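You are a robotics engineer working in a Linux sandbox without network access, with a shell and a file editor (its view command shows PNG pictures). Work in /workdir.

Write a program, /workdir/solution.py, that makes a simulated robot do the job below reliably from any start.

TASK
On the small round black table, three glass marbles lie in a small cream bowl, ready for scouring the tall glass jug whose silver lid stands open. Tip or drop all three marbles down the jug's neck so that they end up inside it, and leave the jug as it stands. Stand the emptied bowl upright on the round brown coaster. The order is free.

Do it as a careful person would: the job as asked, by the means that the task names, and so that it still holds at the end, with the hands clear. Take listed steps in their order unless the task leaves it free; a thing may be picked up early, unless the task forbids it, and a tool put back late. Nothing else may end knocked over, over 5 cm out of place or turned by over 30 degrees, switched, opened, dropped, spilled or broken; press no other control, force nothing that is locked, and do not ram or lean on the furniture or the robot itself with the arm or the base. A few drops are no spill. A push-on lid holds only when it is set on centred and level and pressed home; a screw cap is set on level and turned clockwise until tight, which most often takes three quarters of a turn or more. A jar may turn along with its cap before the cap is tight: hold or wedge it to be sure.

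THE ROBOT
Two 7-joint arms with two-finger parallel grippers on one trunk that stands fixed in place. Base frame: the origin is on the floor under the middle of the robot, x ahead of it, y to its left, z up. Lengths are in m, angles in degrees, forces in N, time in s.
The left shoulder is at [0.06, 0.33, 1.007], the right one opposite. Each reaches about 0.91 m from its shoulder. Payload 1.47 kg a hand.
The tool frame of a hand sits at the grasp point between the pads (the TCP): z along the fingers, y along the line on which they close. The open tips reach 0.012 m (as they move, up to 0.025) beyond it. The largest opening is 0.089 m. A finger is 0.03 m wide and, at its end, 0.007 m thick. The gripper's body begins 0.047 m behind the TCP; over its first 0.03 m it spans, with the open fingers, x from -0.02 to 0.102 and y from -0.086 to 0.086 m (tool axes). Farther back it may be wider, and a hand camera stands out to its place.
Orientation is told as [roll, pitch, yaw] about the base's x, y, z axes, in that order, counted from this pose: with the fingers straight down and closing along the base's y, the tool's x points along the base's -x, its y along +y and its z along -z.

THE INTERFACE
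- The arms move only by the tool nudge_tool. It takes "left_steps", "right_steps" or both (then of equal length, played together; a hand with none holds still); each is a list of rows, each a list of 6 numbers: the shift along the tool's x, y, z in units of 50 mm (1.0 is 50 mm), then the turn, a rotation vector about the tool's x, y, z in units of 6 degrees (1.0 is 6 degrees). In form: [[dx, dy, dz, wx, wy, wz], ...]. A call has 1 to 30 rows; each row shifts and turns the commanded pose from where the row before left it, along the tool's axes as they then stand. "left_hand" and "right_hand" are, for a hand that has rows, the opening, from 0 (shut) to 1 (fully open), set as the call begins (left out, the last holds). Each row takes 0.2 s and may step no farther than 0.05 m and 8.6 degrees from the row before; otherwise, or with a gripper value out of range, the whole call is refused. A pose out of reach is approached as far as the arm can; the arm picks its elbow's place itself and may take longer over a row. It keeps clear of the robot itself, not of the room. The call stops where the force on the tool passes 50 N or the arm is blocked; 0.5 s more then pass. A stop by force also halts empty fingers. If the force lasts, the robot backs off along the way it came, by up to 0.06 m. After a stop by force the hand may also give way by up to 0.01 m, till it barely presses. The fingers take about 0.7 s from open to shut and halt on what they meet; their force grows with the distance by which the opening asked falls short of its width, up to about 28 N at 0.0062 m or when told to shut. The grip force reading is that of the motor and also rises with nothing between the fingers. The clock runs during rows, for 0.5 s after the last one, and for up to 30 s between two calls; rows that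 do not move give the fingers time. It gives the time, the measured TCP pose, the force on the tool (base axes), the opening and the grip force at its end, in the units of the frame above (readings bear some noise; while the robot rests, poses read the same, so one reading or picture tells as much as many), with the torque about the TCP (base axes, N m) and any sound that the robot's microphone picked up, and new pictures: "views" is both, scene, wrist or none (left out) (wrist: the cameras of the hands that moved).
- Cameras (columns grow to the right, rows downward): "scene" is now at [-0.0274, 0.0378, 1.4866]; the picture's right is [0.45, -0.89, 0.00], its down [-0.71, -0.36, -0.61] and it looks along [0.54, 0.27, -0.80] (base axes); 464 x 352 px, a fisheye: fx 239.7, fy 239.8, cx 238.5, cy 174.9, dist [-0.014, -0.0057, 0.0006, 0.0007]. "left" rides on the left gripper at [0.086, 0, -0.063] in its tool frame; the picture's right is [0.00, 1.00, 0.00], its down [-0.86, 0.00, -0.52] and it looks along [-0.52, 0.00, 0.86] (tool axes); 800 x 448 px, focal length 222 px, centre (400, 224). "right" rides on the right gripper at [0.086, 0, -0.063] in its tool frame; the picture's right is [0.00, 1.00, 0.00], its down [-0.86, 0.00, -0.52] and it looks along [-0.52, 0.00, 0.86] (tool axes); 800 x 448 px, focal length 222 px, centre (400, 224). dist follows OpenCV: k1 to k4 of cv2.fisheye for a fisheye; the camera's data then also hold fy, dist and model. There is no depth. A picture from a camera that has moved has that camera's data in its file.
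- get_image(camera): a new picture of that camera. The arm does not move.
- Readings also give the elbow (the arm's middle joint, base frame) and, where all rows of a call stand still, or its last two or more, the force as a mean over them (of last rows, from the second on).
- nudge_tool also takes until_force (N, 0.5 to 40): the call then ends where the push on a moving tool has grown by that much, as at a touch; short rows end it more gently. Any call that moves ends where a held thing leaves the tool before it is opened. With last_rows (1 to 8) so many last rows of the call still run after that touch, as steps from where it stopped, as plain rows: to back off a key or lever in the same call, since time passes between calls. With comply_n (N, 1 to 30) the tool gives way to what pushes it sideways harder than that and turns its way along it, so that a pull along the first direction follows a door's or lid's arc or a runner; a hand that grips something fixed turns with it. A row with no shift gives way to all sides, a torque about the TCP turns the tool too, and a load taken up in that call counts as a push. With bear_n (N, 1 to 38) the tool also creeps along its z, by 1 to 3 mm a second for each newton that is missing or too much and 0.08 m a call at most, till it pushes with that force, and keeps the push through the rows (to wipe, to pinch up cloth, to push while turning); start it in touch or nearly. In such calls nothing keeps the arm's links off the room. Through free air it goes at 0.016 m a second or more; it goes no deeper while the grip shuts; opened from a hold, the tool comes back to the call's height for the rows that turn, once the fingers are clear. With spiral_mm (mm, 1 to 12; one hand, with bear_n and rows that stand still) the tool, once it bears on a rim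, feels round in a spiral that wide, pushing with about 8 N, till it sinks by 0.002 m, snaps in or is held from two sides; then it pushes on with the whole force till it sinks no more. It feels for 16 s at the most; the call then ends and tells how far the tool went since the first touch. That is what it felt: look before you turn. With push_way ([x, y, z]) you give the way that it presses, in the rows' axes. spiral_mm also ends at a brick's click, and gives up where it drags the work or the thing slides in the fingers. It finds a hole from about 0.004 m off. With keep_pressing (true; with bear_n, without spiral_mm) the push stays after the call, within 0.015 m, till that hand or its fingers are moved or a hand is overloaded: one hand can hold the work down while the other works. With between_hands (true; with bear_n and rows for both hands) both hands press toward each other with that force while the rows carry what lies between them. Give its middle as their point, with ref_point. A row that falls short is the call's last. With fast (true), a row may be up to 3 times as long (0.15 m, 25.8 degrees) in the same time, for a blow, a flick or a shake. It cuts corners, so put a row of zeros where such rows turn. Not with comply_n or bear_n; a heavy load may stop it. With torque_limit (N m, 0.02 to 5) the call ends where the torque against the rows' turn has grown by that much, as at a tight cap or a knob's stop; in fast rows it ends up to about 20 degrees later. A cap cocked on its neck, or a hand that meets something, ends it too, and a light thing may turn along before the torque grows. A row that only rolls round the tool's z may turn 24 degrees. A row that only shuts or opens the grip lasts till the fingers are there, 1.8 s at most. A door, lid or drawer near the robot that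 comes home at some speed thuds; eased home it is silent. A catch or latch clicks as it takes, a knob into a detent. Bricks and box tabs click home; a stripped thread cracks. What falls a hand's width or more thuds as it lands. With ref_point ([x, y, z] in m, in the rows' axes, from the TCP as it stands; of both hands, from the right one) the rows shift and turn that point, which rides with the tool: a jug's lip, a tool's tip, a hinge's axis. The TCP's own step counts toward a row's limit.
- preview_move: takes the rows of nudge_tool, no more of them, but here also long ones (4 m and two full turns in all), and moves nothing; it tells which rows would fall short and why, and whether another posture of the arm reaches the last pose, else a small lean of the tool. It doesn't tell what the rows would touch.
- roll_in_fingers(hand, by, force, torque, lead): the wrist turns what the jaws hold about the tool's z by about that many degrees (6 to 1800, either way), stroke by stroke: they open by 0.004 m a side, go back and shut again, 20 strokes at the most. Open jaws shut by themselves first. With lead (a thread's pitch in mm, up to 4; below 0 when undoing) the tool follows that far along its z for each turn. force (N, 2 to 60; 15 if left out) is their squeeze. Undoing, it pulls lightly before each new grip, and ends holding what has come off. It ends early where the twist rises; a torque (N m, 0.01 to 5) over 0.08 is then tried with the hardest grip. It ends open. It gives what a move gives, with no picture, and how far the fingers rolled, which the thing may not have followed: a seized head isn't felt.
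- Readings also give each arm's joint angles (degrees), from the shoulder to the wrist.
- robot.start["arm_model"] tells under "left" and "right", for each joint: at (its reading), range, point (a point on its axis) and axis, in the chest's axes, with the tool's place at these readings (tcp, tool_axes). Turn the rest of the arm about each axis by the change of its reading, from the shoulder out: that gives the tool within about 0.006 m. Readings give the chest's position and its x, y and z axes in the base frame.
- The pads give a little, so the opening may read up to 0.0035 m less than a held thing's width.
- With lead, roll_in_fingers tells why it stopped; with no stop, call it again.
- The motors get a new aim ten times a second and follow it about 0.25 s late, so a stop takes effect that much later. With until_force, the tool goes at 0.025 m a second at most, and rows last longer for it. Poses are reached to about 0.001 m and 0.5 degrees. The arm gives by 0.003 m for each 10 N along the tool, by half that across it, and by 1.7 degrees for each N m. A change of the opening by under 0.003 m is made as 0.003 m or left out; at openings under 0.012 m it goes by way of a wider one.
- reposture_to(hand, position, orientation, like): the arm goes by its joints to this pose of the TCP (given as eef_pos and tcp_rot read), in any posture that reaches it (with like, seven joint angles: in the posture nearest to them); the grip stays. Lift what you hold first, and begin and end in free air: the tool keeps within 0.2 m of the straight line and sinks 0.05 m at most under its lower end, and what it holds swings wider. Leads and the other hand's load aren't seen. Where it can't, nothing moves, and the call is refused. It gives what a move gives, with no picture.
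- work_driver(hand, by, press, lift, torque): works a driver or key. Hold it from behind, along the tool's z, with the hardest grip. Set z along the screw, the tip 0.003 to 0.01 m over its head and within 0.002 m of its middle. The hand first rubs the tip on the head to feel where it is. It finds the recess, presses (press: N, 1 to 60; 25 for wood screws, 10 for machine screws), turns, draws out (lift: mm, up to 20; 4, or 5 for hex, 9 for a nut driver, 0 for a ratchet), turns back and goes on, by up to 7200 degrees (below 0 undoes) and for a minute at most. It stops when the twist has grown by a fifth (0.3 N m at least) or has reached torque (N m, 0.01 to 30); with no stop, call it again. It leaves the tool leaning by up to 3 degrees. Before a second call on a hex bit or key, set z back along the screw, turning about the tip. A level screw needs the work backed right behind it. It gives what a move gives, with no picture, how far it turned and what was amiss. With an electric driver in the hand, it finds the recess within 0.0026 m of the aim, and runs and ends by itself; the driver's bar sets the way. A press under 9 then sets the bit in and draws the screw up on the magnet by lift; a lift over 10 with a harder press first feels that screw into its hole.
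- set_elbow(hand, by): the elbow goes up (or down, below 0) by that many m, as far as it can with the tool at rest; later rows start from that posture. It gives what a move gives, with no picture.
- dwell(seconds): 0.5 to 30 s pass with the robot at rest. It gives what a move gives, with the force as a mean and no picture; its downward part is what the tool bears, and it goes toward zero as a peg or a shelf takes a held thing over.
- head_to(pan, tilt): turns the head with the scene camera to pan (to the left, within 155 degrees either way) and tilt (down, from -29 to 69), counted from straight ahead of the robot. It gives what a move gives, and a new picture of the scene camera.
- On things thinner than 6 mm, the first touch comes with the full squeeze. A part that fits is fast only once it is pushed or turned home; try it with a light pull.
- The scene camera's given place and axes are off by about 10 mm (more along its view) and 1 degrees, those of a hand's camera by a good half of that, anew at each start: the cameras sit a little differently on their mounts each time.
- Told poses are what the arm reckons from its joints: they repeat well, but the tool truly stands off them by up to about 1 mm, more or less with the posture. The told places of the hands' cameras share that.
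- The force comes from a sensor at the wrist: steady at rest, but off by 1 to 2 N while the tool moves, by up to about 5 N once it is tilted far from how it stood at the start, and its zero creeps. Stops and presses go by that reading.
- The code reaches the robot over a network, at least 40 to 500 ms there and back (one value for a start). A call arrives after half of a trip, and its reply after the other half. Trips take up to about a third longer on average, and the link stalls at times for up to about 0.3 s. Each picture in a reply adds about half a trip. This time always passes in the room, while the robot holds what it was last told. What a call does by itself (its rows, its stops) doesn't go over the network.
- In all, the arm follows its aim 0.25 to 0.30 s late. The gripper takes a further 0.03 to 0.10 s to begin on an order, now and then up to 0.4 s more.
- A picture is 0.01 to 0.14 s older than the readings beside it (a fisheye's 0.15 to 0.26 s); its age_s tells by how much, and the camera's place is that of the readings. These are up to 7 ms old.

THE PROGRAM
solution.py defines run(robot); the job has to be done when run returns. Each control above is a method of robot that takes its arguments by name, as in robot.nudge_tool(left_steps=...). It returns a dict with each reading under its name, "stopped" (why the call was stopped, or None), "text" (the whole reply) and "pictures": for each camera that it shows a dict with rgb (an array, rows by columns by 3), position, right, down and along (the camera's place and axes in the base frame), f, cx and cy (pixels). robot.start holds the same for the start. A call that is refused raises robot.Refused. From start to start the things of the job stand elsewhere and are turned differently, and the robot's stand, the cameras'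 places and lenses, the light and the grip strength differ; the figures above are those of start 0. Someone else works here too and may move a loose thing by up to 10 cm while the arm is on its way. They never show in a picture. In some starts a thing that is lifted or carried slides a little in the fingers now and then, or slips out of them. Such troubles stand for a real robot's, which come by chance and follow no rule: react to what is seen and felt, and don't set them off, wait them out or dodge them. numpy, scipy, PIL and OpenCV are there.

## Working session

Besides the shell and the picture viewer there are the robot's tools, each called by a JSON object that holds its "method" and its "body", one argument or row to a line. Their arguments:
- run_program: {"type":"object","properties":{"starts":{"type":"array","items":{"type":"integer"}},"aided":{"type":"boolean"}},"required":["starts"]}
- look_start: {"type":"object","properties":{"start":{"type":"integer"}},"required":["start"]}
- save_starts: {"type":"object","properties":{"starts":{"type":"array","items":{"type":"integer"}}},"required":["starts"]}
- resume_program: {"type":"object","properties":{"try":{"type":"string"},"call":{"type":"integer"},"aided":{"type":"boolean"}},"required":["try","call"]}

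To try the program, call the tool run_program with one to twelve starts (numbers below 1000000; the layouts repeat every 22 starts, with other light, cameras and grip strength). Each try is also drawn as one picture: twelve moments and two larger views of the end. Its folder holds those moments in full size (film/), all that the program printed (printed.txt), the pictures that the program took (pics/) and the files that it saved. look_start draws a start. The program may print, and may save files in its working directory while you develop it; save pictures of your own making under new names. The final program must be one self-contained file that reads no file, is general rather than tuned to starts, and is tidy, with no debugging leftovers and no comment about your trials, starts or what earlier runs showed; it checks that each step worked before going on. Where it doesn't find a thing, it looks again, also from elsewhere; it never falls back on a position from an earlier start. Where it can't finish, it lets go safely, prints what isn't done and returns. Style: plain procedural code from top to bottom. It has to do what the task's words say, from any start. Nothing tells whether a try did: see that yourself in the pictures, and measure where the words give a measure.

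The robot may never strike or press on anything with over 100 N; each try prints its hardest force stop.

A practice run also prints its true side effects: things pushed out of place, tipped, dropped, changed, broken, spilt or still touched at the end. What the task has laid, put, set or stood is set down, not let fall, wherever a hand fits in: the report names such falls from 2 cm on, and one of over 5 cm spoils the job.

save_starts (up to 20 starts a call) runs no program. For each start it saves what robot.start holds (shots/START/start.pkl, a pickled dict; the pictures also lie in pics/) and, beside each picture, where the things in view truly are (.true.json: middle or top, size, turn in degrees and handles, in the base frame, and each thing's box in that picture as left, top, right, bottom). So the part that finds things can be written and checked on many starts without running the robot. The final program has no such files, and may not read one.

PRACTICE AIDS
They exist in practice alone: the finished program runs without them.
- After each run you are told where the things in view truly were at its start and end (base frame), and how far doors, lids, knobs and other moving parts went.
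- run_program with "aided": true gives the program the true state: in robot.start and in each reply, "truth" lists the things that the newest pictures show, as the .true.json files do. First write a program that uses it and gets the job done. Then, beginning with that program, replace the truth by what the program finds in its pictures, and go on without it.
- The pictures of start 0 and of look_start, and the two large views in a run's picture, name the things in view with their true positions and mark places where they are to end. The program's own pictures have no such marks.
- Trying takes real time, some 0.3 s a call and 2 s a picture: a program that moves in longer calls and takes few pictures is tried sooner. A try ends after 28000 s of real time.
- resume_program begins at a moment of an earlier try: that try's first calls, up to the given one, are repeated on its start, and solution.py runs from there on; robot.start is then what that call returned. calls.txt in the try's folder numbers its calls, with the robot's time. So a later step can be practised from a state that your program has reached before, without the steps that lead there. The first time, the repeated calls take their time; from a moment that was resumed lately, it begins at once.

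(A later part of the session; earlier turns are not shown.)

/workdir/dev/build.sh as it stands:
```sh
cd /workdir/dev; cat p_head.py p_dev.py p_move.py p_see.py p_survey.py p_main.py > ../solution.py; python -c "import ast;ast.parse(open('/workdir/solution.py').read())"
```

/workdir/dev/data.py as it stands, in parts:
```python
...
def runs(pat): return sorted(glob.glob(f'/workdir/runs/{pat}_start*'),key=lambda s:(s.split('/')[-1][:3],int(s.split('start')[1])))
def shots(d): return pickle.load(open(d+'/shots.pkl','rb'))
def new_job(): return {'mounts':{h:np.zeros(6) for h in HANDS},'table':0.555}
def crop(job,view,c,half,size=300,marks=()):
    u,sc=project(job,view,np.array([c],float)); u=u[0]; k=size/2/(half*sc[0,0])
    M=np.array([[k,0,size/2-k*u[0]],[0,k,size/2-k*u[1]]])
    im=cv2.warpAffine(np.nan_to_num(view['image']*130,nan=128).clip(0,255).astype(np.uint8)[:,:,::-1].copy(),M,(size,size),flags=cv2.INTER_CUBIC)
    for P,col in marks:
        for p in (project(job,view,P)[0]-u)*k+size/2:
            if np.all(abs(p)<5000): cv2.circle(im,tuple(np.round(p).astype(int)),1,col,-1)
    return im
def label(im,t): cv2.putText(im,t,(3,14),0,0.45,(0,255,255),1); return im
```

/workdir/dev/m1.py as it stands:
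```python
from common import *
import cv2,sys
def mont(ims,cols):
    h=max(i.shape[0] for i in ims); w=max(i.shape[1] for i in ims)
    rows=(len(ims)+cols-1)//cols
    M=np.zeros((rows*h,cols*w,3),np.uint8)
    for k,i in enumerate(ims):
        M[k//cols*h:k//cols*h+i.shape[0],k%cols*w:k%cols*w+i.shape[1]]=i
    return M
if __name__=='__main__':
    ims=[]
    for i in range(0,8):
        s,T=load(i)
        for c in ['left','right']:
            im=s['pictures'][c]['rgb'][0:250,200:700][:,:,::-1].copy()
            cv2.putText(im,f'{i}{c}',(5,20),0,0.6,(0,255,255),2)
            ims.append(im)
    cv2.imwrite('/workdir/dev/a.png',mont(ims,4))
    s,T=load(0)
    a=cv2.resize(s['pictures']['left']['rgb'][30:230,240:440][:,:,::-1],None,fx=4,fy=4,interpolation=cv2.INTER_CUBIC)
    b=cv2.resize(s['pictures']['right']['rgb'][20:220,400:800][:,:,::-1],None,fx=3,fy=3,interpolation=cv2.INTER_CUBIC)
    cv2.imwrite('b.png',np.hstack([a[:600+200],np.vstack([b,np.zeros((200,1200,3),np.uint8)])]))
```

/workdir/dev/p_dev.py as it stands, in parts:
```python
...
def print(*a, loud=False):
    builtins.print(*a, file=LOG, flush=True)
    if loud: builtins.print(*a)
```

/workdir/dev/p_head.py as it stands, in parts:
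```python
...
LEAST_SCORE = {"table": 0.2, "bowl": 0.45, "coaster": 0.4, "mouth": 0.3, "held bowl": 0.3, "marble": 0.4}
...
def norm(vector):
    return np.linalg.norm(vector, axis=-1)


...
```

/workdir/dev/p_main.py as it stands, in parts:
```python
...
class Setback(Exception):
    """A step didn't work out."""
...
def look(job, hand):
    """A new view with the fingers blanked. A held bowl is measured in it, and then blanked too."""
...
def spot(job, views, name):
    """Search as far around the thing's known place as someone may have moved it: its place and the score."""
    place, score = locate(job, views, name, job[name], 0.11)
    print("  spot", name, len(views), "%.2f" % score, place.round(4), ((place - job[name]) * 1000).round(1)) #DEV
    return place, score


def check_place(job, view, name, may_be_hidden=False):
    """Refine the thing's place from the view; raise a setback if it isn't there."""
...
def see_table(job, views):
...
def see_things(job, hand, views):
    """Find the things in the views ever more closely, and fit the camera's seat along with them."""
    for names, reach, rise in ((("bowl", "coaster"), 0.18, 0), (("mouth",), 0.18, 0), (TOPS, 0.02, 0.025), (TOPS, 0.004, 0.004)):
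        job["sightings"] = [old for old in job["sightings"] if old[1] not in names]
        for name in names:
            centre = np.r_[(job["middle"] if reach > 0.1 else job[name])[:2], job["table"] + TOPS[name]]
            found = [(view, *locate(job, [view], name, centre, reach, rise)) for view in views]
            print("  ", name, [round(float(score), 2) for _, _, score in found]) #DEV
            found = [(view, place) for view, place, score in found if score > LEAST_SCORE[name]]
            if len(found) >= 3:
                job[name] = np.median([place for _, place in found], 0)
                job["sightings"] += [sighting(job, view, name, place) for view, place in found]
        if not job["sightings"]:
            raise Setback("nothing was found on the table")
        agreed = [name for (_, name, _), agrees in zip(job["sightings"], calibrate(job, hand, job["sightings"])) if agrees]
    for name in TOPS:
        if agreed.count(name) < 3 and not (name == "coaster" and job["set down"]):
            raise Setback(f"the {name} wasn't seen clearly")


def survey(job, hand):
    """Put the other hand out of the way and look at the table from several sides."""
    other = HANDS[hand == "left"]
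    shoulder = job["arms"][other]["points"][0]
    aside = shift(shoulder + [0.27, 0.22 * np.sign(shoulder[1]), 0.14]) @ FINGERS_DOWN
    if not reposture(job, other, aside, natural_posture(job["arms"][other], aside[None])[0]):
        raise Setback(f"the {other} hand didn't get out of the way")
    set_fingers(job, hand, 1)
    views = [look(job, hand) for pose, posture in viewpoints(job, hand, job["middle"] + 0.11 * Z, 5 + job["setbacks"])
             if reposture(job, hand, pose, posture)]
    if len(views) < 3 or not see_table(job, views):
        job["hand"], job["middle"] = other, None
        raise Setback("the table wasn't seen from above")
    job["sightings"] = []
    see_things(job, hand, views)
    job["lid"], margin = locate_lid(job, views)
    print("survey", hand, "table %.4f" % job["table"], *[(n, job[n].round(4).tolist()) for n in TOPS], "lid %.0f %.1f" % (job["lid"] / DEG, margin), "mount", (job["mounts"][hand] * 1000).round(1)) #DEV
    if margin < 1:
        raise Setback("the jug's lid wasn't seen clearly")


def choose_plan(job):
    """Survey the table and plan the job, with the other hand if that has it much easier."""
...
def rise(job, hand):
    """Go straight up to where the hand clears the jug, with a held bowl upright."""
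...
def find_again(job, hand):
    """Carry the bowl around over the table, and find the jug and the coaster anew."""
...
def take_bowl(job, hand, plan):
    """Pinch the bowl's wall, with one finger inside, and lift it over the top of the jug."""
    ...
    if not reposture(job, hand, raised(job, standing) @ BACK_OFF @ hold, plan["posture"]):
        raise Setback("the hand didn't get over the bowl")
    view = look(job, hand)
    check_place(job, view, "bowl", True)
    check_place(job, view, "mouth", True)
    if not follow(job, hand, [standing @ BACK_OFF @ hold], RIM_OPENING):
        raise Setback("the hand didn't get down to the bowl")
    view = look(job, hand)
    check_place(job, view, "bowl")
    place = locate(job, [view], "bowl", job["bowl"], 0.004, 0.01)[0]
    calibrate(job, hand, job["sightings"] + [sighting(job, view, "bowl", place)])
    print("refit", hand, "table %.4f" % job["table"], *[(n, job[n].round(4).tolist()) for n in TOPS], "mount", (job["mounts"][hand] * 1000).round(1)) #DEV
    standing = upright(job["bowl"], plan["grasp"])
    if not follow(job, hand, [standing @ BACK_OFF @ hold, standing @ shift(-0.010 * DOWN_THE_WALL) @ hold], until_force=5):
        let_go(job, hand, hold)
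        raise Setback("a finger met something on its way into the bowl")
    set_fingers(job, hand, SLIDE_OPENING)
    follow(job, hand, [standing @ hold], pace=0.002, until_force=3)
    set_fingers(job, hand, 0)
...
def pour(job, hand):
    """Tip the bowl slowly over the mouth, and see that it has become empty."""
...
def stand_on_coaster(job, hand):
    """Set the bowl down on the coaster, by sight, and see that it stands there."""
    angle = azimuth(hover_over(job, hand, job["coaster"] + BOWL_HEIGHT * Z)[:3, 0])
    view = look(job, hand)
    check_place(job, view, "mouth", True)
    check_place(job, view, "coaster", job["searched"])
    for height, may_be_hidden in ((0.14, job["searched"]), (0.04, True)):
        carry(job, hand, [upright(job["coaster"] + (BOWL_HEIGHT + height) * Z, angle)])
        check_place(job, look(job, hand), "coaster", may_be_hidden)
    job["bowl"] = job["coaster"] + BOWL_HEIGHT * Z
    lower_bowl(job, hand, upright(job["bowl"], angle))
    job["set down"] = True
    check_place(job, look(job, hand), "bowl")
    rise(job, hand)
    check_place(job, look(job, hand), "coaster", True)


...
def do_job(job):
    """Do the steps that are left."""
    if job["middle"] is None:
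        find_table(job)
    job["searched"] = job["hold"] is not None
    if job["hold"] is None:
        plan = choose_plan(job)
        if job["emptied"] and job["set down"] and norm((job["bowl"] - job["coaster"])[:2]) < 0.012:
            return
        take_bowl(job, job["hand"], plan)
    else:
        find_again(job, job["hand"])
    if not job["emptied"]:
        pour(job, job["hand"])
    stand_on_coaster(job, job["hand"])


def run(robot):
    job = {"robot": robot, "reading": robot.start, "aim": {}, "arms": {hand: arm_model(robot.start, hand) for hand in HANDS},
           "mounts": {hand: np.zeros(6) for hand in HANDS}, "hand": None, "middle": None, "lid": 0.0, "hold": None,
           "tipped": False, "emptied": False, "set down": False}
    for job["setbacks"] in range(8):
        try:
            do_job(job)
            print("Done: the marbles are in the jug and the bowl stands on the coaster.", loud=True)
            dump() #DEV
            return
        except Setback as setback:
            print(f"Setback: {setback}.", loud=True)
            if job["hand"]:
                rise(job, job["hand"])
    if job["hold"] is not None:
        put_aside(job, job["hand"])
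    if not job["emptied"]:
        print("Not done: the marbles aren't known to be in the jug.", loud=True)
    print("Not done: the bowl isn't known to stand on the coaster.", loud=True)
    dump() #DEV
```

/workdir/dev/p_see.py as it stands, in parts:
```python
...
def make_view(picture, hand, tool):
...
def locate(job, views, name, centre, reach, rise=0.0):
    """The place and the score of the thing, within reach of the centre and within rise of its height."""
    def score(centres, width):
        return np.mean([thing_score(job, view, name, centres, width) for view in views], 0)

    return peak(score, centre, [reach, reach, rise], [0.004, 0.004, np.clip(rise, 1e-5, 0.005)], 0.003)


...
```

View /workdir/runs/008_start100/film.png

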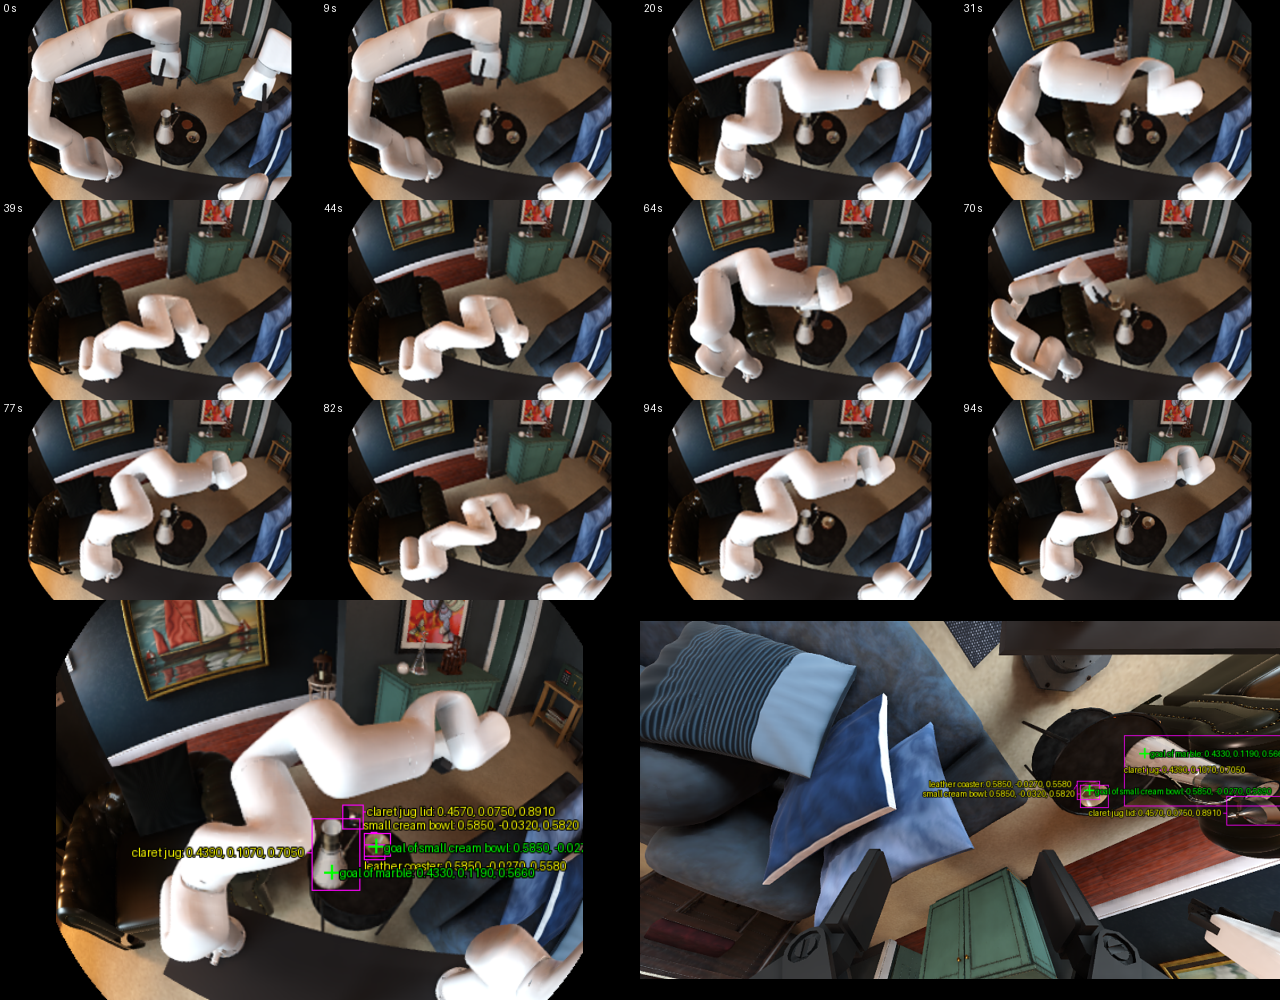

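```bash
cd /workdir/dev; ls ../runs/008_start100/pics | head -8; cat > c5.py <<'EOF'
from data import *
import re
ims=[]
for d in runs(sys.argv[1]):
    SH=shots(d); job=new_job(); log=open(d+'/log.txt').read()
    m=re.findall(r"refit (\w+) .*'mouth', (\[.*?\])\) mount \[(.*)\]",log)[-1]
    job['mounts'][m[0]]=np.array(m[2].split(),float)/1000; foot=np.array(eval(m[1]))-0.285*Z
    for s in SH[-6:]:
        v=make_view(s['pic'],s['hand'],s['tool']); v['image']=s['pic']['rgb'].astype(np.float32)/130
        ims.append(label(crop(job,v,foot,0.09,280),d[-3:]+s['tag']))
cv2.imwrite('a.png',mont(ims,6))
EOF
python c5.py 008
```

```text
000_left.json
000_left.png
000_right.json
000_right.png
000_scene.json
000_scene.png
003_left.json
003_left.png
```

View /workdir/dev/a.png

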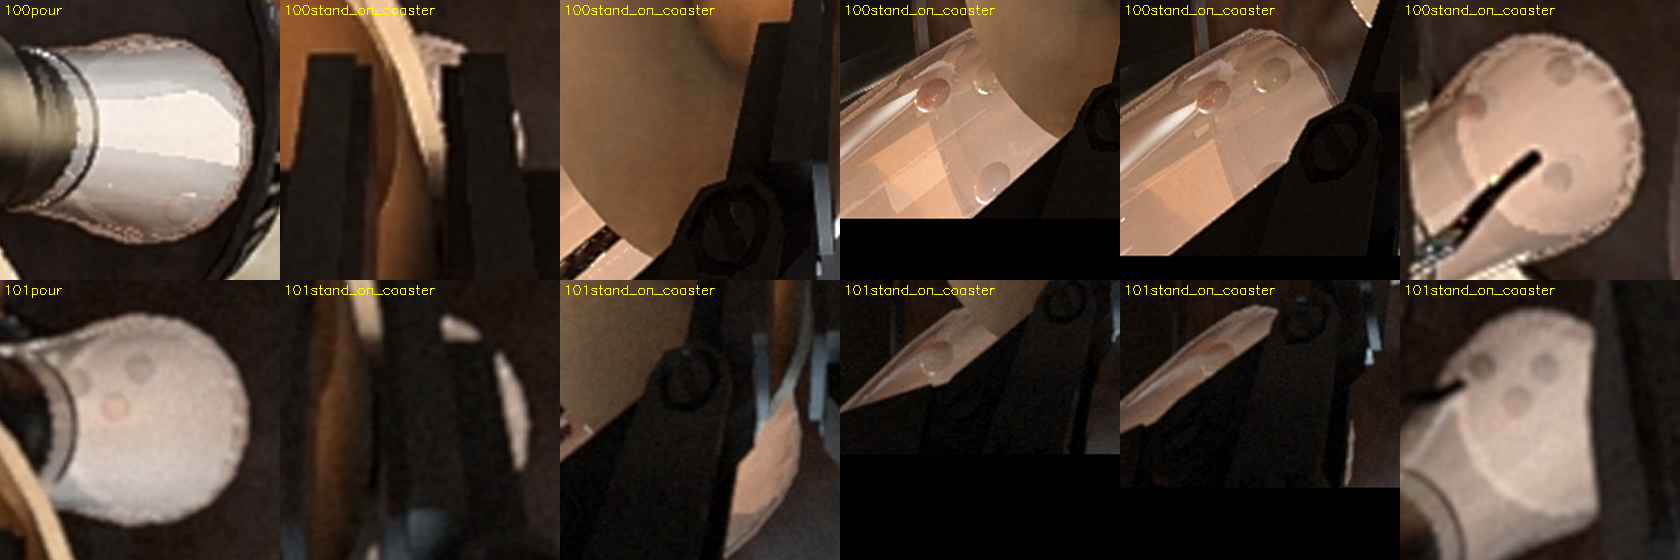

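```bash
cd /workdir/dev
python - <<'EOF'
s=open('p_main.py').read()
s=s.replace('''def survey(job, hand):
    """Put the other hand out of the way and look at the table from several sides."""
''','''def look_around(job, hand):
    """Put the other hand out of the way and view the table from several sides."""
''')
s=s.replace('''    if len(views) < 3 or not see_table(job, views):
        job["hand"], job["middle"] = other, None
        raise Setback("the table wasn't seen from above")
''','''    if len(views) < 3:
        raise Setback(f"the {hand} hand didn't get over the table")
    return views


def survey(job, hand):
    """Measure where everything stands."""
    views = look_around(job, hand)
    if not see_table(job, views):
        job["middle"] = None
        raise Setback("the table wasn't seen from above")
''')
s=s.replace('name == "coaster" and job["set down"]','name == "coaster" and job["emptied"]')
s=s.replace('''    check_place(job, view, "bowl")
    place = locate(job, [view], "bowl", job["bowl"], 0.004, 0.01)[0]
''','''    place, score = locate(job, [view], "bowl", job["bowl"], 0.02, 0.01)
    print("  near bowl %.2f" % score, ((place - job["bowl"]) * 1000).round(1)) #DEV
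    if score < LEAST_SCORE["bowl"] or norm((place - job["bowl"])[:2]) > 0.01:
        raise Setback("the bowl isn't seen where it was")
''')
s=s.replace('''    job["set down"] = True
    check_place(job, look(job, hand), "bowl")
    rise(job, hand)
    check_place(job, look(job, hand), "coaster", True)
''','''    job["stands"] = True
    rise(job, hand)


def inspect(job, hand):
    """See from several sides that the bowl stands on the coaster."""
    views = look_around(job, hand)
    (bowl, bowl_score), (coaster, coaster_score) = spot(job, views, "bowl"), spot(job, views, "coaster")
    if coaster_score > LEAST_SCORE["coaster"]:
        job["coaster"] = coaster
    if bowl_score < LEAST_SCORE["bowl"] or norm((bowl - job["coaster"])[:2]) > 0.012:
        job["stands"] = False
        raise Setback("the bowl doesn't stand in the middle of the coaster")
''')
s=s.replace(''', by sight, and see that it stands there."""''',''', by sight."""''')
a=s.index('    job["searched"] = job["hold"] is not None'); b=s.index('def run(robot)')
s=s[:a]+'''    if not job["stands"]:
        job["searched"] = job["hold"] is not None
        if job["searched"]:
            find_again(job, job["hand"])
        else:
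            plan = choose_plan(job)
            take_bowl(job, job["hand"], plan)
        if not job["emptied"]:
            pour(job, job["hand"])
        stand_on_coaster(job, job["hand"])
    inspect(job, job["hand"])


'''+s[b:]
s=s.replace('"set down": False','"stands": False')
open('p_main.py','w').write(s)
EOF
sh build.sh
```

```text
(no output)
```

{"method": "run_program", "body": {
  "starts": [102,103,104,105,106,107,108,109,110,111,112,113]
}}

```text
start 102: the program ran to its end; ended at 103 s after 59 calls; force stops 0; side effects: none; picture: runs/009_start102/film.png
truly, at the start (base frame, m): marble middle [0.504, 0.066, 0.57], turned 132.0 degrees; claret jug middle [0.463, -0.129, 0.705], turned -141.0 degrees; marble middle [0.509, 0.04, 0.57], turned 132.0 degrees; marble middle [0.53, 0.058, 0.57], turned 132.0 degrees; small cream bowl middle [0.514, 0.055, 0.576], turned 132.0 degrees; leather coaster middle [0.388, 0.025, 0.558], turned 118.0 degrees; claret jug lid middle [0.434, -0.152, 0.891], turned to 100.0 degrees (shut 0.0, open 100.0)
truly, at the end (base frame, m): marble middle [0.512, -0.097, 0.573], turned 13.0 degrees; claret jug middle [0.463, -0.129, 0.705], turned -141.0 degrees; marble middle [0.501, -0.079, 0.573], turned -122.0 degrees; marble middle [0.444, -0.111, 0.573], turned -164.0 degrees; small cream bowl middle [0.388, 0.029, 0.582], turned 144.0 degrees; leather coaster middle [0.388, 0.025, 0.558], turned 118.0 degrees; claret jug lid middle [0.434, -0.152, 0.891], turned to 100.0 degrees (shut 0.0, open 100.0)
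truly, parts that move: claret jug lid turns from 0 (shut) to 100 (open) degrees: 100 at the start, 100 to 100 on the way, 100 at the end
Done: the marbles are in the jug and the bowl stands on the coaster.

start 103: the program ran to its end; ended at 119 s after 59 calls; force stops 0; side effects: none; picture: runs/009_start103/film.png
truly, at the start (base frame, m): marble middle [0.49, -0.221, 0.57], turned -48.0 degrees; claret jug middle [0.467, -0.009, 0.705], turned -55.0 degrees; marble middle [0.485, -0.194, 0.57], turned -48.0 degrees; marble middle [0.464, -0.213, 0.57], turned -48.0 degrees; small cream bowl middle [0.48, -0.21, 0.576], turned -48.0 degrees; leather coaster middle [0.619, -0.105, 0.558], turned 160.0 degrees; claret jug lid middle [0.488, -0.04, 0.891], turned to 100.0 degrees (shut 0.0, open 100.0)
truly, at the end (base frame, m): marble middle [0.449, 0.003, 0.573], turned 165.0 degrees; claret jug middle [0.467, -0.009, 0.705], turned -55.0 degrees; marble middle [0.438, -0.039, 0.573], turned 83.0 degrees; marble middle [0.481, -0.005, 0.573], turned -133.0 degrees; small cream bowl middle [0.619, -0.104, 0.582], turned -63.0 degrees; leather coaster middle [0.619, -0.105, 0.558], turned 160.0 degrees; claret jug lid middle [0.488, -0.04, 0.891], turned to 100.0 degrees (shut 0.0, open 100.0)
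truly, parts that move: claret jug lid turns from 0 (shut) to 100 (open) degrees: 100 at the start, 100 to 100 on the way, 100 at the end
Done: the marbles are in the jug and the bowl stands on the coaster.

start 104: the program ran to its end; ended at 114 s after 59 calls; force stops 0; side effects: none; picture: runs/009_start104/film.png
truly, at the start (base frame, m): marble middle [0.403, -0.07, 0.57], turned -45.0 degrees; claret jug middle [0.385, 0.134, 0.705], turned 134.0 degrees; marble middle [0.397, -0.044, 0.57], turned -45.0 degrees; marble middle [0.377, -0.063, 0.57], turned -45.0 degrees; small cream bowl middle [0.393, -0.059, 0.576], turned -45.0 degrees; leather coaster middle [0.544, -0.034, 0.558], turned 59.0 degrees; claret jug lid middle [0.359, 0.161, 0.891], turned to 100.0 degrees (shut 0.0, open 100.0)
truly, at the end (base frame, m): claret jug middle [0.385, 0.134, 0.705], turned 134.0 degrees; small cream bowl middle [0.544, -0.037, 0.582], turned -63.0 degrees; leather coaster middle [0.544, -0.034, 0.558], turned 59.0 degrees; claret jug lid middle [0.359, 0.161, 0.891], turned to 100.0 degrees (shut 0.0, open 100.0)
truly, parts that move: claret jug lid turns from 0 (shut) to 100 (open) degrees: 100 at the start, 100 to 100 on the way, 100 at the end
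Done: the marbles are in the jug and the bowl stands on the coaster.

start 105: the program ran to its end; ended at 127 s after 59 calls; force stops 0; side effects: none; picture: runs/009_start105/film.png
truly, at the start (base frame, m): marble middle [0.465, -0.165, 0.57], turned -45.0 degrees; claret jug middle [0.494, 0.038, 0.705], turned -21.0 degrees; marble middle [0.459, -0.138, 0.57], turned -45.0 degrees; marble middle [0.439, -0.158, 0.57], turned -45.0 degrees; small cream bowl middle [0.455, -0.154, 0.576], turned -45.0 degrees; leather coaster middle [0.623, -0.075, 0.558], turned 40.0 degrees; claret jug lid middle [0.529, 0.025, 0.891], turned to 100.0 degrees (shut 0.0, open 100.0)
truly, at the end (base frame, m): marble middle [0.446, 0.008, 0.573], turned 165.0 degrees; claret jug middle [0.494, 0.038, 0.705], turned -21.0 degrees; marble middle [0.433, 0.043, 0.573], turned 72.0 degrees; marble middle [0.495, 0.074, 0.573], turned -77.0 degrees; small cream bowl middle [0.625, -0.076, 0.582], turned -68.0 degrees; leather coaster middle [0.623, -0.075, 0.558], turned 40.0 degrees; claret jug lid middle [0.529, 0.025, 0.891], turned to 100.0 degrees (shut 0.0, open 100.0)
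truly, parts that move: claret jug lid turns from 0 (shut) to 100 (open) degrees: 100 at the start, 100 to 100 on the way, 100 at the end
Done: the marbles are in the jug and the bowl stands on the coaster.

start 106: the program ran to its end; ended at 145 s after 72 calls; force stops 0; side effects: none; picture: runs/009_start106/film.png
truly, at the start (base frame, m): marble middle [0.4, -0.037, 0.57], turned -43.0 degrees; claret jug middle [0.441, 0.18, 0.705], turned -38.0 degrees; marble middle [0.393, -0.012, 0.57], turned -43.0 degrees; marble middle [0.374, -0.032, 0.57], turned -43.0 degrees; small cream bowl middle [0.389, -0.027, 0.576], turned -43.0 degrees; leather coaster middle [0.552, 0.066, 0.558], turned -37.0 degrees; claret jug lid middle [0.47, 0.157, 0.891], turned to 100.0 degrees (shut 0.0, open 100.0)
truly, at the end (base frame, m): marble middle [0.409, 0.195, 0.573], turned 58.0 degrees; claret jug middle [0.441, 0.18, 0.705], turned -38.0 degrees; marble middle [0.433, 0.219, 0.573], turned -63.0 degrees; marble middle [0.475, 0.209, 0.573], turned 14.0 degrees; small cream bowl middle [0.551, 0.063, 0.582], turned 148.0 degrees; leather coaster middle [0.552, 0.066, 0.558], turned -37.0 degrees; claret jug lid middle [0.47, 0.157, 0.891], turned to 100.0 degrees (shut 0.0, open 100.0)
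truly, parts that move: claret jug lid turns from 0 (shut) to 100 (open) degrees: 100 at the start, 100 to 100 on the way, 100 at the end
Done: the marbles are in the jug and the bowl stands on the coaster.

start 107: the program ran to its end; ended at 104 s after 59 calls; force stops 0; side effects: none; picture: runs/009_start107/film.png
truly, at the start (base frame, m): marble middle [0.457, -0.048, 0.57], turned -48.0 degrees; claret jug middle [0.421, 0.159, 0.705], turned 17.0 degrees; marble middle [0.452, -0.021, 0.57], turned -48.0 degrees; marble middle [0.432, -0.04, 0.57], turned -48.0 degrees; small cream bowl middle [0.447, -0.037, 0.576], turned -48.0 degrees; leather coaster middle [0.565, 0.0, 0.558], turned 52.0 degrees; claret jug lid middle [0.457, 0.17, 0.891], turned to 100.0 degrees (shut 0.0, open 100.0)
truly, at the end (base frame, m): claret jug middle [0.421, 0.159, 0.705], turned 17.0 degrees; marble middle [0.393, 0.176, 0.573], turned -27.0 degrees; small cream bowl middle [0.563, -0.005, 0.582], turned -48.0 degrees; leather coaster middle [0.565, 0.0, 0.558], turned 52.0 degrees; claret jug lid middle [0.457, 0.17, 0.891], turned to 100.0 degrees (shut 0.0, open 100.0)
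truly, parts that move: claret jug lid turns from 0 (shut) to 100 (open) degrees: 100 at the start, 100 to 100 on the way, 100 at the end
Done: the marbles are in the jug and the bowl stands on the coaster.

start 108: the program ran to its end; ended at 124 s after 59 calls; force stops 0; side effects: none; picture: runs/009_start108/film.png
truly, at the start (base frame, m): marble middle [0.462, -0.021, 0.57], turned -51.0 degrees; claret jug middle [0.41, 0.189, 0.705], turned 36.0 degrees; marble middle [0.459, 0.006, 0.57], turned -51.0 degrees; marble middle [0.437, -0.012, 0.57], turned -51.0 degrees; small cream bowl middle [0.453, -0.009, 0.576], turned -51.0 degrees; leather coaster middle [0.59, 0.132, 0.558], turned -65.0 degrees; claret jug lid middle [0.44, 0.211, 0.891], turned to 100.0 degrees (shut 0.0, open 100.0)
truly, at the end (base frame, m): marble middle [0.356, 0.202, 0.573], turned 115.0 degrees; claret jug middle [0.41, 0.19, 0.705], turned 36.0 degrees; marble middle [0.408, 0.161, 0.573], turned 62.0 degrees; small cream bowl middle [0.588, 0.129, 0.582], turned -35.0 degrees; leather coaster middle [0.59, 0.132, 0.558], turned -65.0 degrees; claret jug lid middle [0.44, 0.212, 0.891], turned to 100.0 degrees (shut 0.0, open 100.0)
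truly, parts that move: claret jug lid turns from 0 (shut) to 100 (open) degrees: 100 at the start, 100 to 100 on the way, 100 at the end
Done: the marbles are in the jug and the bowl stands on the coaster.

start 109: the program ran to its end; ended at 101 s after 59 calls; force stops 0; side effects: none; picture: runs/009_start109/film.png
truly, at the start (base frame, m): marble middle [0.482, -0.065, 0.57], turned -85.0 degrees; claret jug middle [0.626, 0.102, 0.705], turned 5.0 degrees; marble middle [0.494, -0.041, 0.57], turned -85.0 degrees; marble middle [0.466, -0.043, 0.57], turned -85.0 degrees; small cream bowl middle [0.481, -0.05, 0.576], turned -85.0 degrees; leather coaster middle [0.631, -0.052, 0.558], turned 67.0 degrees; claret jug lid middle [0.663, 0.105, 0.891], turned to 100.0 degrees (shut 0.0, open 100.0)
truly, at the end (base frame, m): claret jug middle [0.626, 0.102, 0.705], turned 5.0 degrees; small cream bowl middle [0.631, -0.052, 0.582], turned -102.0 degrees; leather coaster middle [0.631, -0.052, 0.558], turned 67.0 degrees; claret jug lid middle [0.663, 0.106, 0.891], turned to 100.0 degrees (shut 0.0, open 100.0)
truly, parts that move: claret jug lid turns from 0 (shut) to 100 (open) degrees: 100 at the start, 100 to 100 on the way, 100 at the end
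Done: the marbles are in the jug and the bowl stands on the coaster.

start 110: the program ran to its end; ended at 134 s after 59 calls; force stops 0; side effects: none; picture: runs/009_start110/film.png
truly, at the start (base frame, m): marble middle [0.438, -0.032, 0.57], turned -43.0 degrees; claret jug middle [0.386, 0.177, 0.705], turned 135.0 degrees; marble middle [0.431, -0.006, 0.57], turned -43.0 degrees; marble middle [0.412, -0.026, 0.57], turned -43.0 degrees; small cream bowl middle [0.427, -0.021, 0.576], turned -43.0 degrees; leather coaster middle [0.578, 0.071, 0.558], turned 52.0 degrees; claret jug lid middle [0.36, 0.203, 0.891], turned to 100.0 degrees (shut 0.0, open 100.0)
truly, at the end (base frame, m): claret jug middle [0.387, 0.177, 0.705], turned 135.0 degrees; marble middle [0.363, 0.153, 0.573], turned -127.0 degrees; small cream bowl middle [0.579, 0.071, 0.582], turned -56.0 degrees; leather coaster middle [0.578, 0.071, 0.558], turned 52.0 degrees; claret jug lid middle [0.36, 0.203, 0.891], turned to 100.0 degrees (shut 0.0, open 100.0)
truly, parts that move: claret jug lid turns from 0 (shut) to 100 (open) degrees: 100 at the start, 100 to 100 on the way, 100 at the end
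Done: the marbles are in the jug and the bowl stands on the coaster.

start 111: the program ran to its end; ended at 128 s after 59 calls; force stops 0; side effects: none; picture: runs/009_start111/film.png
truly, at the start (base frame, m): marble middle [0.398, -0.054, 0.57], turned -48.0 degrees; claret jug middle [0.338, 0.135, 0.705], turned -147.0 degrees; marble middle [0.393, -0.028, 0.57], turned -48.0 degrees; marble middle [0.372, -0.046, 0.57], turned -48.0 degrees; small cream bowl middle [0.388, -0.043, 0.576], turned -48.0 degrees; leather coaster middle [0.525, 0.054, 0.558], turned -45.0 degrees; claret jug lid middle [0.307, 0.114, 0.891], turned to 100.0 degrees (shut 0.0, open 100.0)
truly, at the end (base frame, m): claret jug middle [0.339, 0.135, 0.705], turned -147.0 degrees; marble middle [0.357, 0.17, 0.573], turned 179.0 degrees; small cream bowl middle [0.525, 0.053, 0.582], turned -26.0 degrees; leather coaster middle [0.525, 0.054, 0.558], turned -45.0 degrees; claret jug lid middle [0.307, 0.114, 0.891], turned to 100.0 degrees (shut 0.0, open 100.0)
truly, parts that move: claret jug lid turns from 0 (shut) to 100 (open) degrees: 100 at the start, 100 to 100 on the way, 100 at the end
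Done: the marbles are in the jug and the bowl stands on the coaster.

start 112: the program ran to its end; ended at 111 s after 59 calls; force stops 0; side effects: none; picture: runs/009_start112/film.png
truly, at the start (base frame, m): marble middle [0.48, -0.085, 0.57], turned -85.0 degrees; claret jug middle [0.608, 0.103, 0.705], turned 91.0 degrees; marble middle [0.492, -0.061, 0.57], turned -85.0 degrees; marble middle [0.464, -0.063, 0.57], turned -85.0 degrees; small cream bowl middle [0.479, -0.07, 0.576], turned -85.0 degrees; leather coaster middle [0.66, -0.072, 0.558], turned -118.0 degrees; claret jug lid middle [0.607, 0.14, 0.891], turned to 100.0 degrees (shut 0.0, open 100.0)
truly, at the end (base frame, m): marble middle [0.62, 0.126, 0.573], turned 109.0 degrees; claret jug middle [0.608, 0.103, 0.705], turned 91.0 degrees; marble middle [0.58, 0.061, 0.573], turned 150.0 degrees; marble middle [0.562, 0.086, 0.573], turned -88.0 degrees; small cream bowl middle [0.657, -0.071, 0.582], turned -41.0 degrees; leather coaster middle [0.66, -0.072, 0.558], turned -118.0 degrees; claret jug lid middle [0.607, 0.14, 0.891], turned to 100.0 degrees (shut 0.0, open 100.0)
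truly, parts that move: claret jug lid turns from 0 (shut) to 100 (open) degrees: 100 at the start, 100 to 100 on the way, 100 at the end
Done: the marbles are in the jug and the bowl stands on the coaster.

start 113: the program ran to its end; ended at 114 s after 59 calls; force stops 0; side effects: none; picture: runs/009_start113/film.png
truly, at the start (base frame, m): marble middle [0.447, -0.102, 0.57], turned -48.0 degrees; claret jug middle [0.471, 0.116, 0.705], turned 43.0 degrees; marble middle [0.442, -0.076, 0.57], turned -48.0 degrees; marble middle [0.421, -0.095, 0.57], turned -48.0 degrees; small cream bowl middle [0.437, -0.091, 0.576], turned -48.0 degrees; leather coaster middle [0.533, -0.03, 0.558], turned 125.0 degrees; claret jug lid middle [0.498, 0.141, 0.891], turned to 100.0 degrees (shut 0.0, open 100.0)
truly, at the end (base frame, m): claret jug middle [0.471, 0.115, 0.705], turned 43.0 degrees; marble middle [0.466, 0.107, 0.573], turned 87.0 degrees; small cream bowl middle [0.534, -0.035, 0.582], turned -53.0 degrees; leather coaster middle [0.533, -0.03, 0.558], turned 125.0 degrees; claret jug lid middle [0.498, 0.141, 0.891], turned to 100.0 degrees (shut 0.0, open 100.0)
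truly, parts that move: claret jug lid turns from 0 (shut) to 100 (open) degrees: 100 at the start, 100 to 100 on the way, 100 at the end
Done: the marbles are in the jug and the bowl stands on the coaster.
```

```bash
cd /workdir/dev; cat > c5.py <<'EOF'
from data import *
import re
ims=[]
for d in runs(sys.argv[1]):
    if len(sys.argv)>2 and d.split('start')[1] not in sys.argv[2:]: continue
    SH=shots(d); job=new_job(); log=open(d+'/log.txt').read()
    m=re.findall(r"refit (\w+) .*'mouth', (\[.*?\])\) mount \[(.*)\]",log)[-1]
    job['mounts'][m[0]]=np.array(m[2].split(),float)/1000; foot=np.array(eval(m[1]))-0.285*Z
    for s in SH[-5:]:
        v=make_view(s['pic'],s['hand'],s['tool']); v['image']=(s['pic']['rgb'].astype(np.float32)-60)/90
        ims.append(label(crop(job,v,foot,0.078,180),d[-3:]))
cv2.imwrite('a.png',mont(ims,10))
EOF
python c5.py 009; grep -h "heard" ../runs/009*/log.txt | sort | uniq -c
```

```text
     12    TEXT heard: thud, thud, thud, thud
```

View /workdir/dev/a.png

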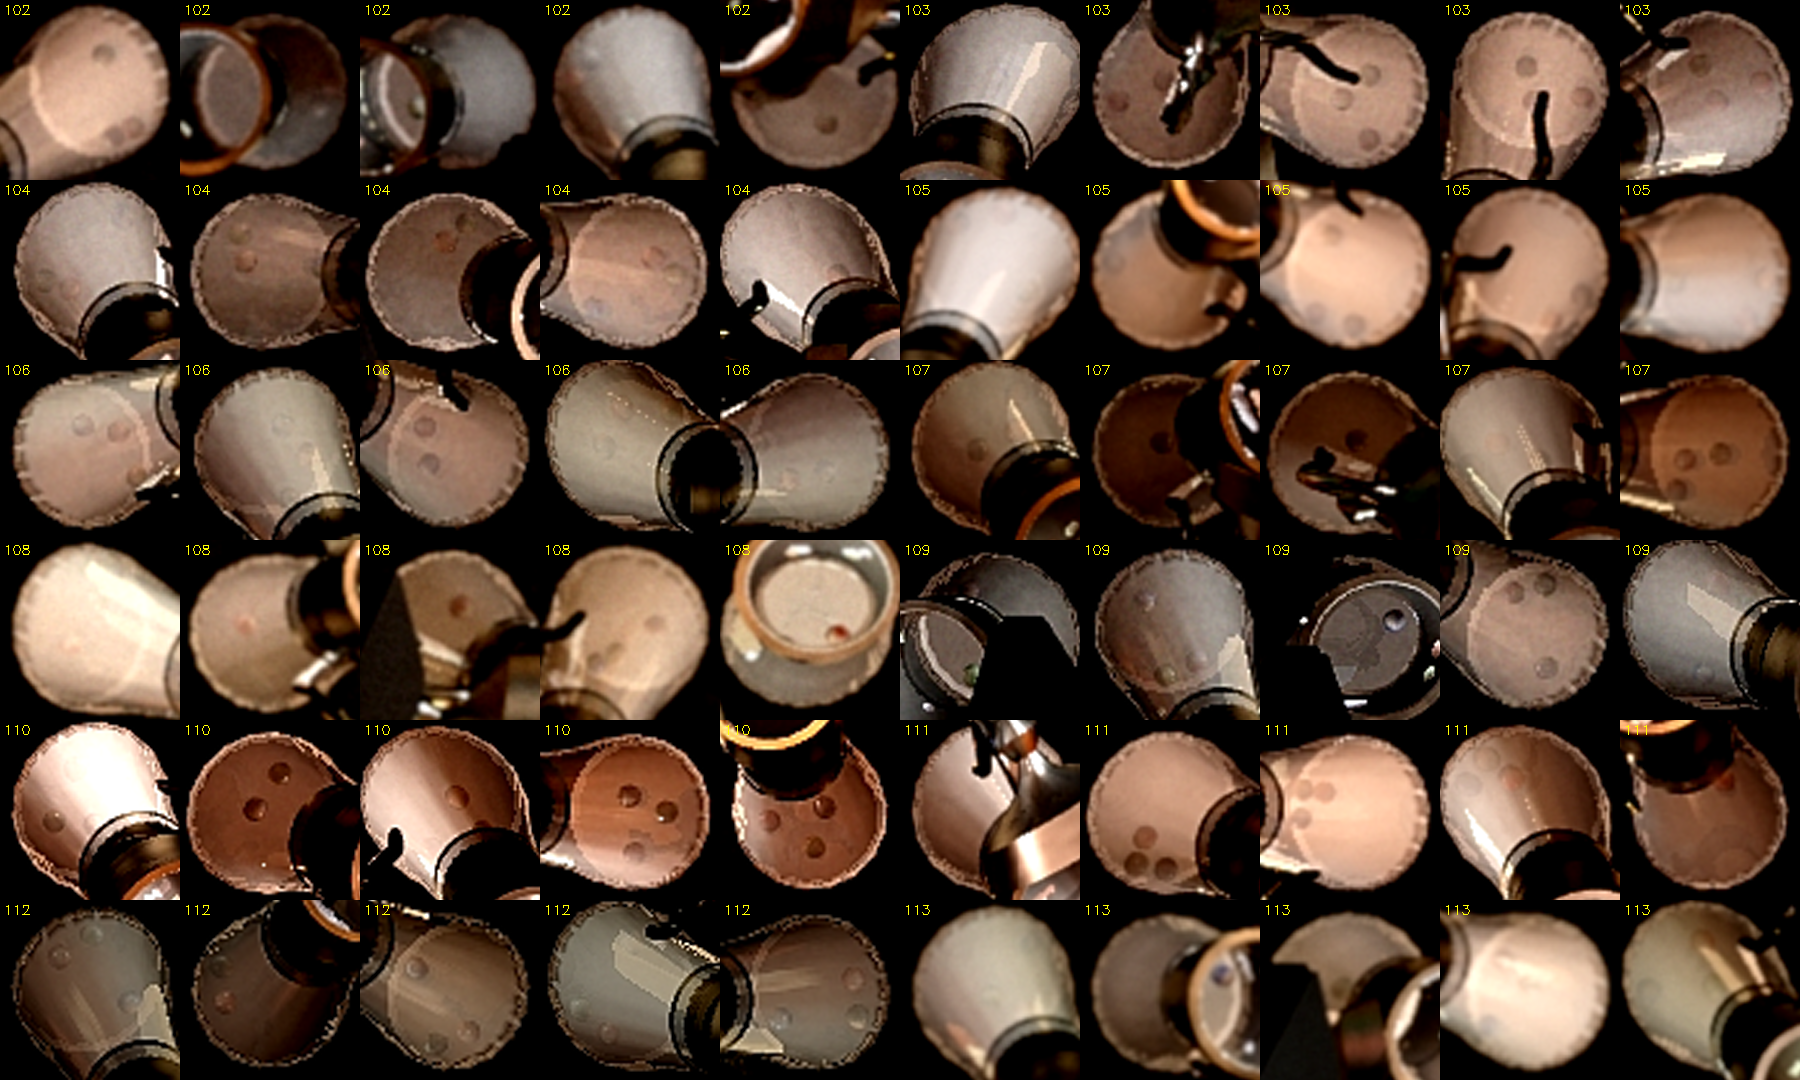

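```bash
cd /workdir/dev; cat > lg.py <<'EOF'
import sys,re,glob,numpy as np
for d in sorted(glob.glob(f'/workdir/runs/{sys.argv[1]}_start*'),key=lambda s:int(s.split('start')[1])):
    L=open(d+'/log.txt').read()
    holds=re.findall(r'hold (\S+) \[(.*?)\] \[(.*?)\] marble (\S+)',L)
    hs=' '.join('%d,%d/%d'%(round(float(a.split()[0])),round(float(a.split()[2])),round(float(b.split()[0]))) for _,a,b,_ in holds)
    sp=' '.join('%s%s:%.0f'%(n[0],s[1:],np.linalg.norm(np.array(e.split(),float))) for n,s,e in re.findall(r'spot (\w+) \d+ (\S+) \[.*?\] \[(.*?)\]',L))
    err=max(np.linalg.norm(np.array(e.split(),float)) for e,rest in re.findall(r'err \[(.*?)\](.*)',L) if 'stopped' not in rest)
    print(d.split('start')[1],re.findall(r'refit (\w)',L),'cost',[round(float(c),1) for c in re.findall(r'float64\((.*?)\)',L)],'near',re.findall(r'near bowl (\S+)',L),'hold',min(h[0] for h in holds),hs,'| m',' '.join(h[3][1:] for h in holds),'|',sp,'| touch',re.findall(r'touch (\S+)',L),'err %.1f'%err,'lid',re.findall(r'lid \d+ (\S+)',L),re.findall(r'(marbles \[.*|Setback.*|Not done.*)',L))
EOF
python lg.py 009 | tr -d "'"
```

```text
102 [r] cost [1.5, 0.8] near [0.95] hold 0.71 -1,0/1 -2,0/1 -2,2/3 -2,1/4 -2,1/4 -2,1/4 -3,5/7 | m .63 .46 .44 .33 .29 .32 .31 | b.93:1 m.65:1 m.48:2 m.55:1 m.51:1 c.74:1 c.70:1 c.38:1 b.87:4 c.16:6 | touch [0.2] err 3.1 lid [4.9] []
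103 [r] cost [0.5] near [0.94] hold 0.75 0,0/1 -2,3/4 -2,5/6 -2,4/6 -3,4/6 -4,5/6 -2,4/6 | m .53 .54 .69 .33 .32 .31 .26 | b.94:1 m.57:3 m.63:2 m.59:1 m.22:7 c.87:0 c.85:1 c.56:1 b.85:1 c.18:6 | touch [0.4] err 2.9 lid [4.9] []
104 [l] cost [0.4, 1.3] near [0.96] hold 0.52 -2,1/1 -2,1/2 -4,-2/4 -3,0/2 -3,2/0 -4,3/1 -2,2/1 | m .62 .61 .73 .26 .29 .32 .32 | b.98:1 m.75:0 m.68:0 m.56:1 m.20:118 c.85:2 c.79:1 c.43:1 b.90:4 c.20:5 | touch [-1.1] err 2.4 lid [4.3] []
105 [r] cost [1.4, 0.4] near [0.86] hold 0.63 -1,0/2 -1,-1/2 -1,0/2 -1,-1/3 -1,0/2 -3,2/5 -3,1/6 | m .61 .50 .38 .31 .31 .34 .32 | b.85:1 m.62:1 m.55:1 m.57:1 m.29:110 c.78:1 c.80:1 c.49:0 b.79:0 c.15:4 | touch [1.1] err 1.8 lid [3.8] []
106 [r] cost [1.9, 1.8] near [0.92] hold 0.55 -1,0/0 -5,0/4 -2,0/3 -5,1/7 -2,2/5 -3,5/6 -2,5/6 | m .86 .50 .55 .21 .37 .36 .37 | b.95:2 m.57:2 m.59:1 m.64:1 m.32:2 c.81:1 c.81:1 c.46:1 b.81:3 c.18:3 | touch [-0.0] err 2.3 lid [4.3, 4.3] []
107 [l] cost [0.5, 0.8] near [0.94] hold 0.64 -1,2/1 -2,3/1 -2,4/0 -2,4/0 -2,4/1 -2,5/-1 -3,5/0 | m .61 .53 .57 .24 .27 .30 .33 | b.92:1 m.77:3 m.45:3 m.81:3 m.21:161 c.86:0 c.84:0 c.44:1 b.91:6 c.18:5 | touch [-2.1] err 3.3 lid [2.2] []
108 [l] cost [0.6, 1.2] near [0.93] hold 0.54 1,0/1 1,1/0 0,0/1 0,0/1 0,2/0 1,1/0 1,1/1 | m .54 .56 .61 .22 .26 .27 .25 | b.91:2 m.69:6 m.65:2 m.57:1 m.28:138 c.78:1 c.72:1 c.38:1 b.92:4 c.23:10 | touch [1.0] err 1.7 lid [4.0] []
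109 [l] cost [0.6, 0.9] near [0.83] hold 0.68 -1,-3/2 -2,-2/5 -2,-2/5 -2,-1/6 -3,-1/6 -3,0/6 -3,-1/7 | m .61 .60 .60 .33 .30 .31 .34 | b.98:0 m.80:1 m.63:1 m.63:1 m.27:7 c.81:1 c.80:0 c.47:0 b.89:1 c.18:4 | touch [3.4] err 2.1 lid [6.7] []
110 [l] cost [0.3, 1.3] near [0.84] hold 0.56 -3,-2/2 -1,0/-1 -2,-2/2 -4,-1/1 -1,2/-1 -4,-1/1 -3,-1/2 | m .69 .73 .60 .22 .33 .28 .27 | b.94:0 m.77:1 m.68:1 m.64:0 m.25:148 c.92:1 c.88:1 c.46:0 b.96:1 c.26:4 | touch [1.2] err 4.1 lid [4.4] []
111 [l] cost [0.5, 1.4] near [0.87] hold 0.46 -1,1/-1 -1,2/-2 -1,2/-2 -1,1/-1 0,1/-1 -1,0/-1 -1,0/-1 | m .64 .65 .74 .29 .30 .32 .30 | b.94:0 m.67:1 m.68:1 m.61:1 m.21:105 c.89:1 c.81:1 c.40:1 b.93:1 c.24:4 | touch [0.9] err 2.4 lid [4.3] []
112 [r] cost [1.3, 0.8] near [0.99] hold 0.63 0,0/0 -2,1/1 -1,-2/2 -2,2/5 -3,3/7 -3,4/7 -2,5/6 | m .76 .51 .57 .34 .35 .35 .35 | b.99:0 m.60:1 m.61:1 m.55:1 m.64:0 c.85:0 c.83:1 c.48:0 b.97:3 c.18:3 | touch [-1.2] err 1.8 lid [4.4] []
113 [l] cost [0.4, 0.8] near [0.93] hold 0.73 0,0/-1 0,0/-1 -1,1/1 -1,1/1 -2,4/3 -1,4/3 -1,4/3 | m .40 .66 .50 .19 .23 .25 .26 | b.90:1 m.44:4 m.46:2 m.64:1 m.12:133 c.78:1 c.67:2 c.33:1 b.80:5 c.11:5 | touch [0.6] err 2.9 lid [3.0] []
```

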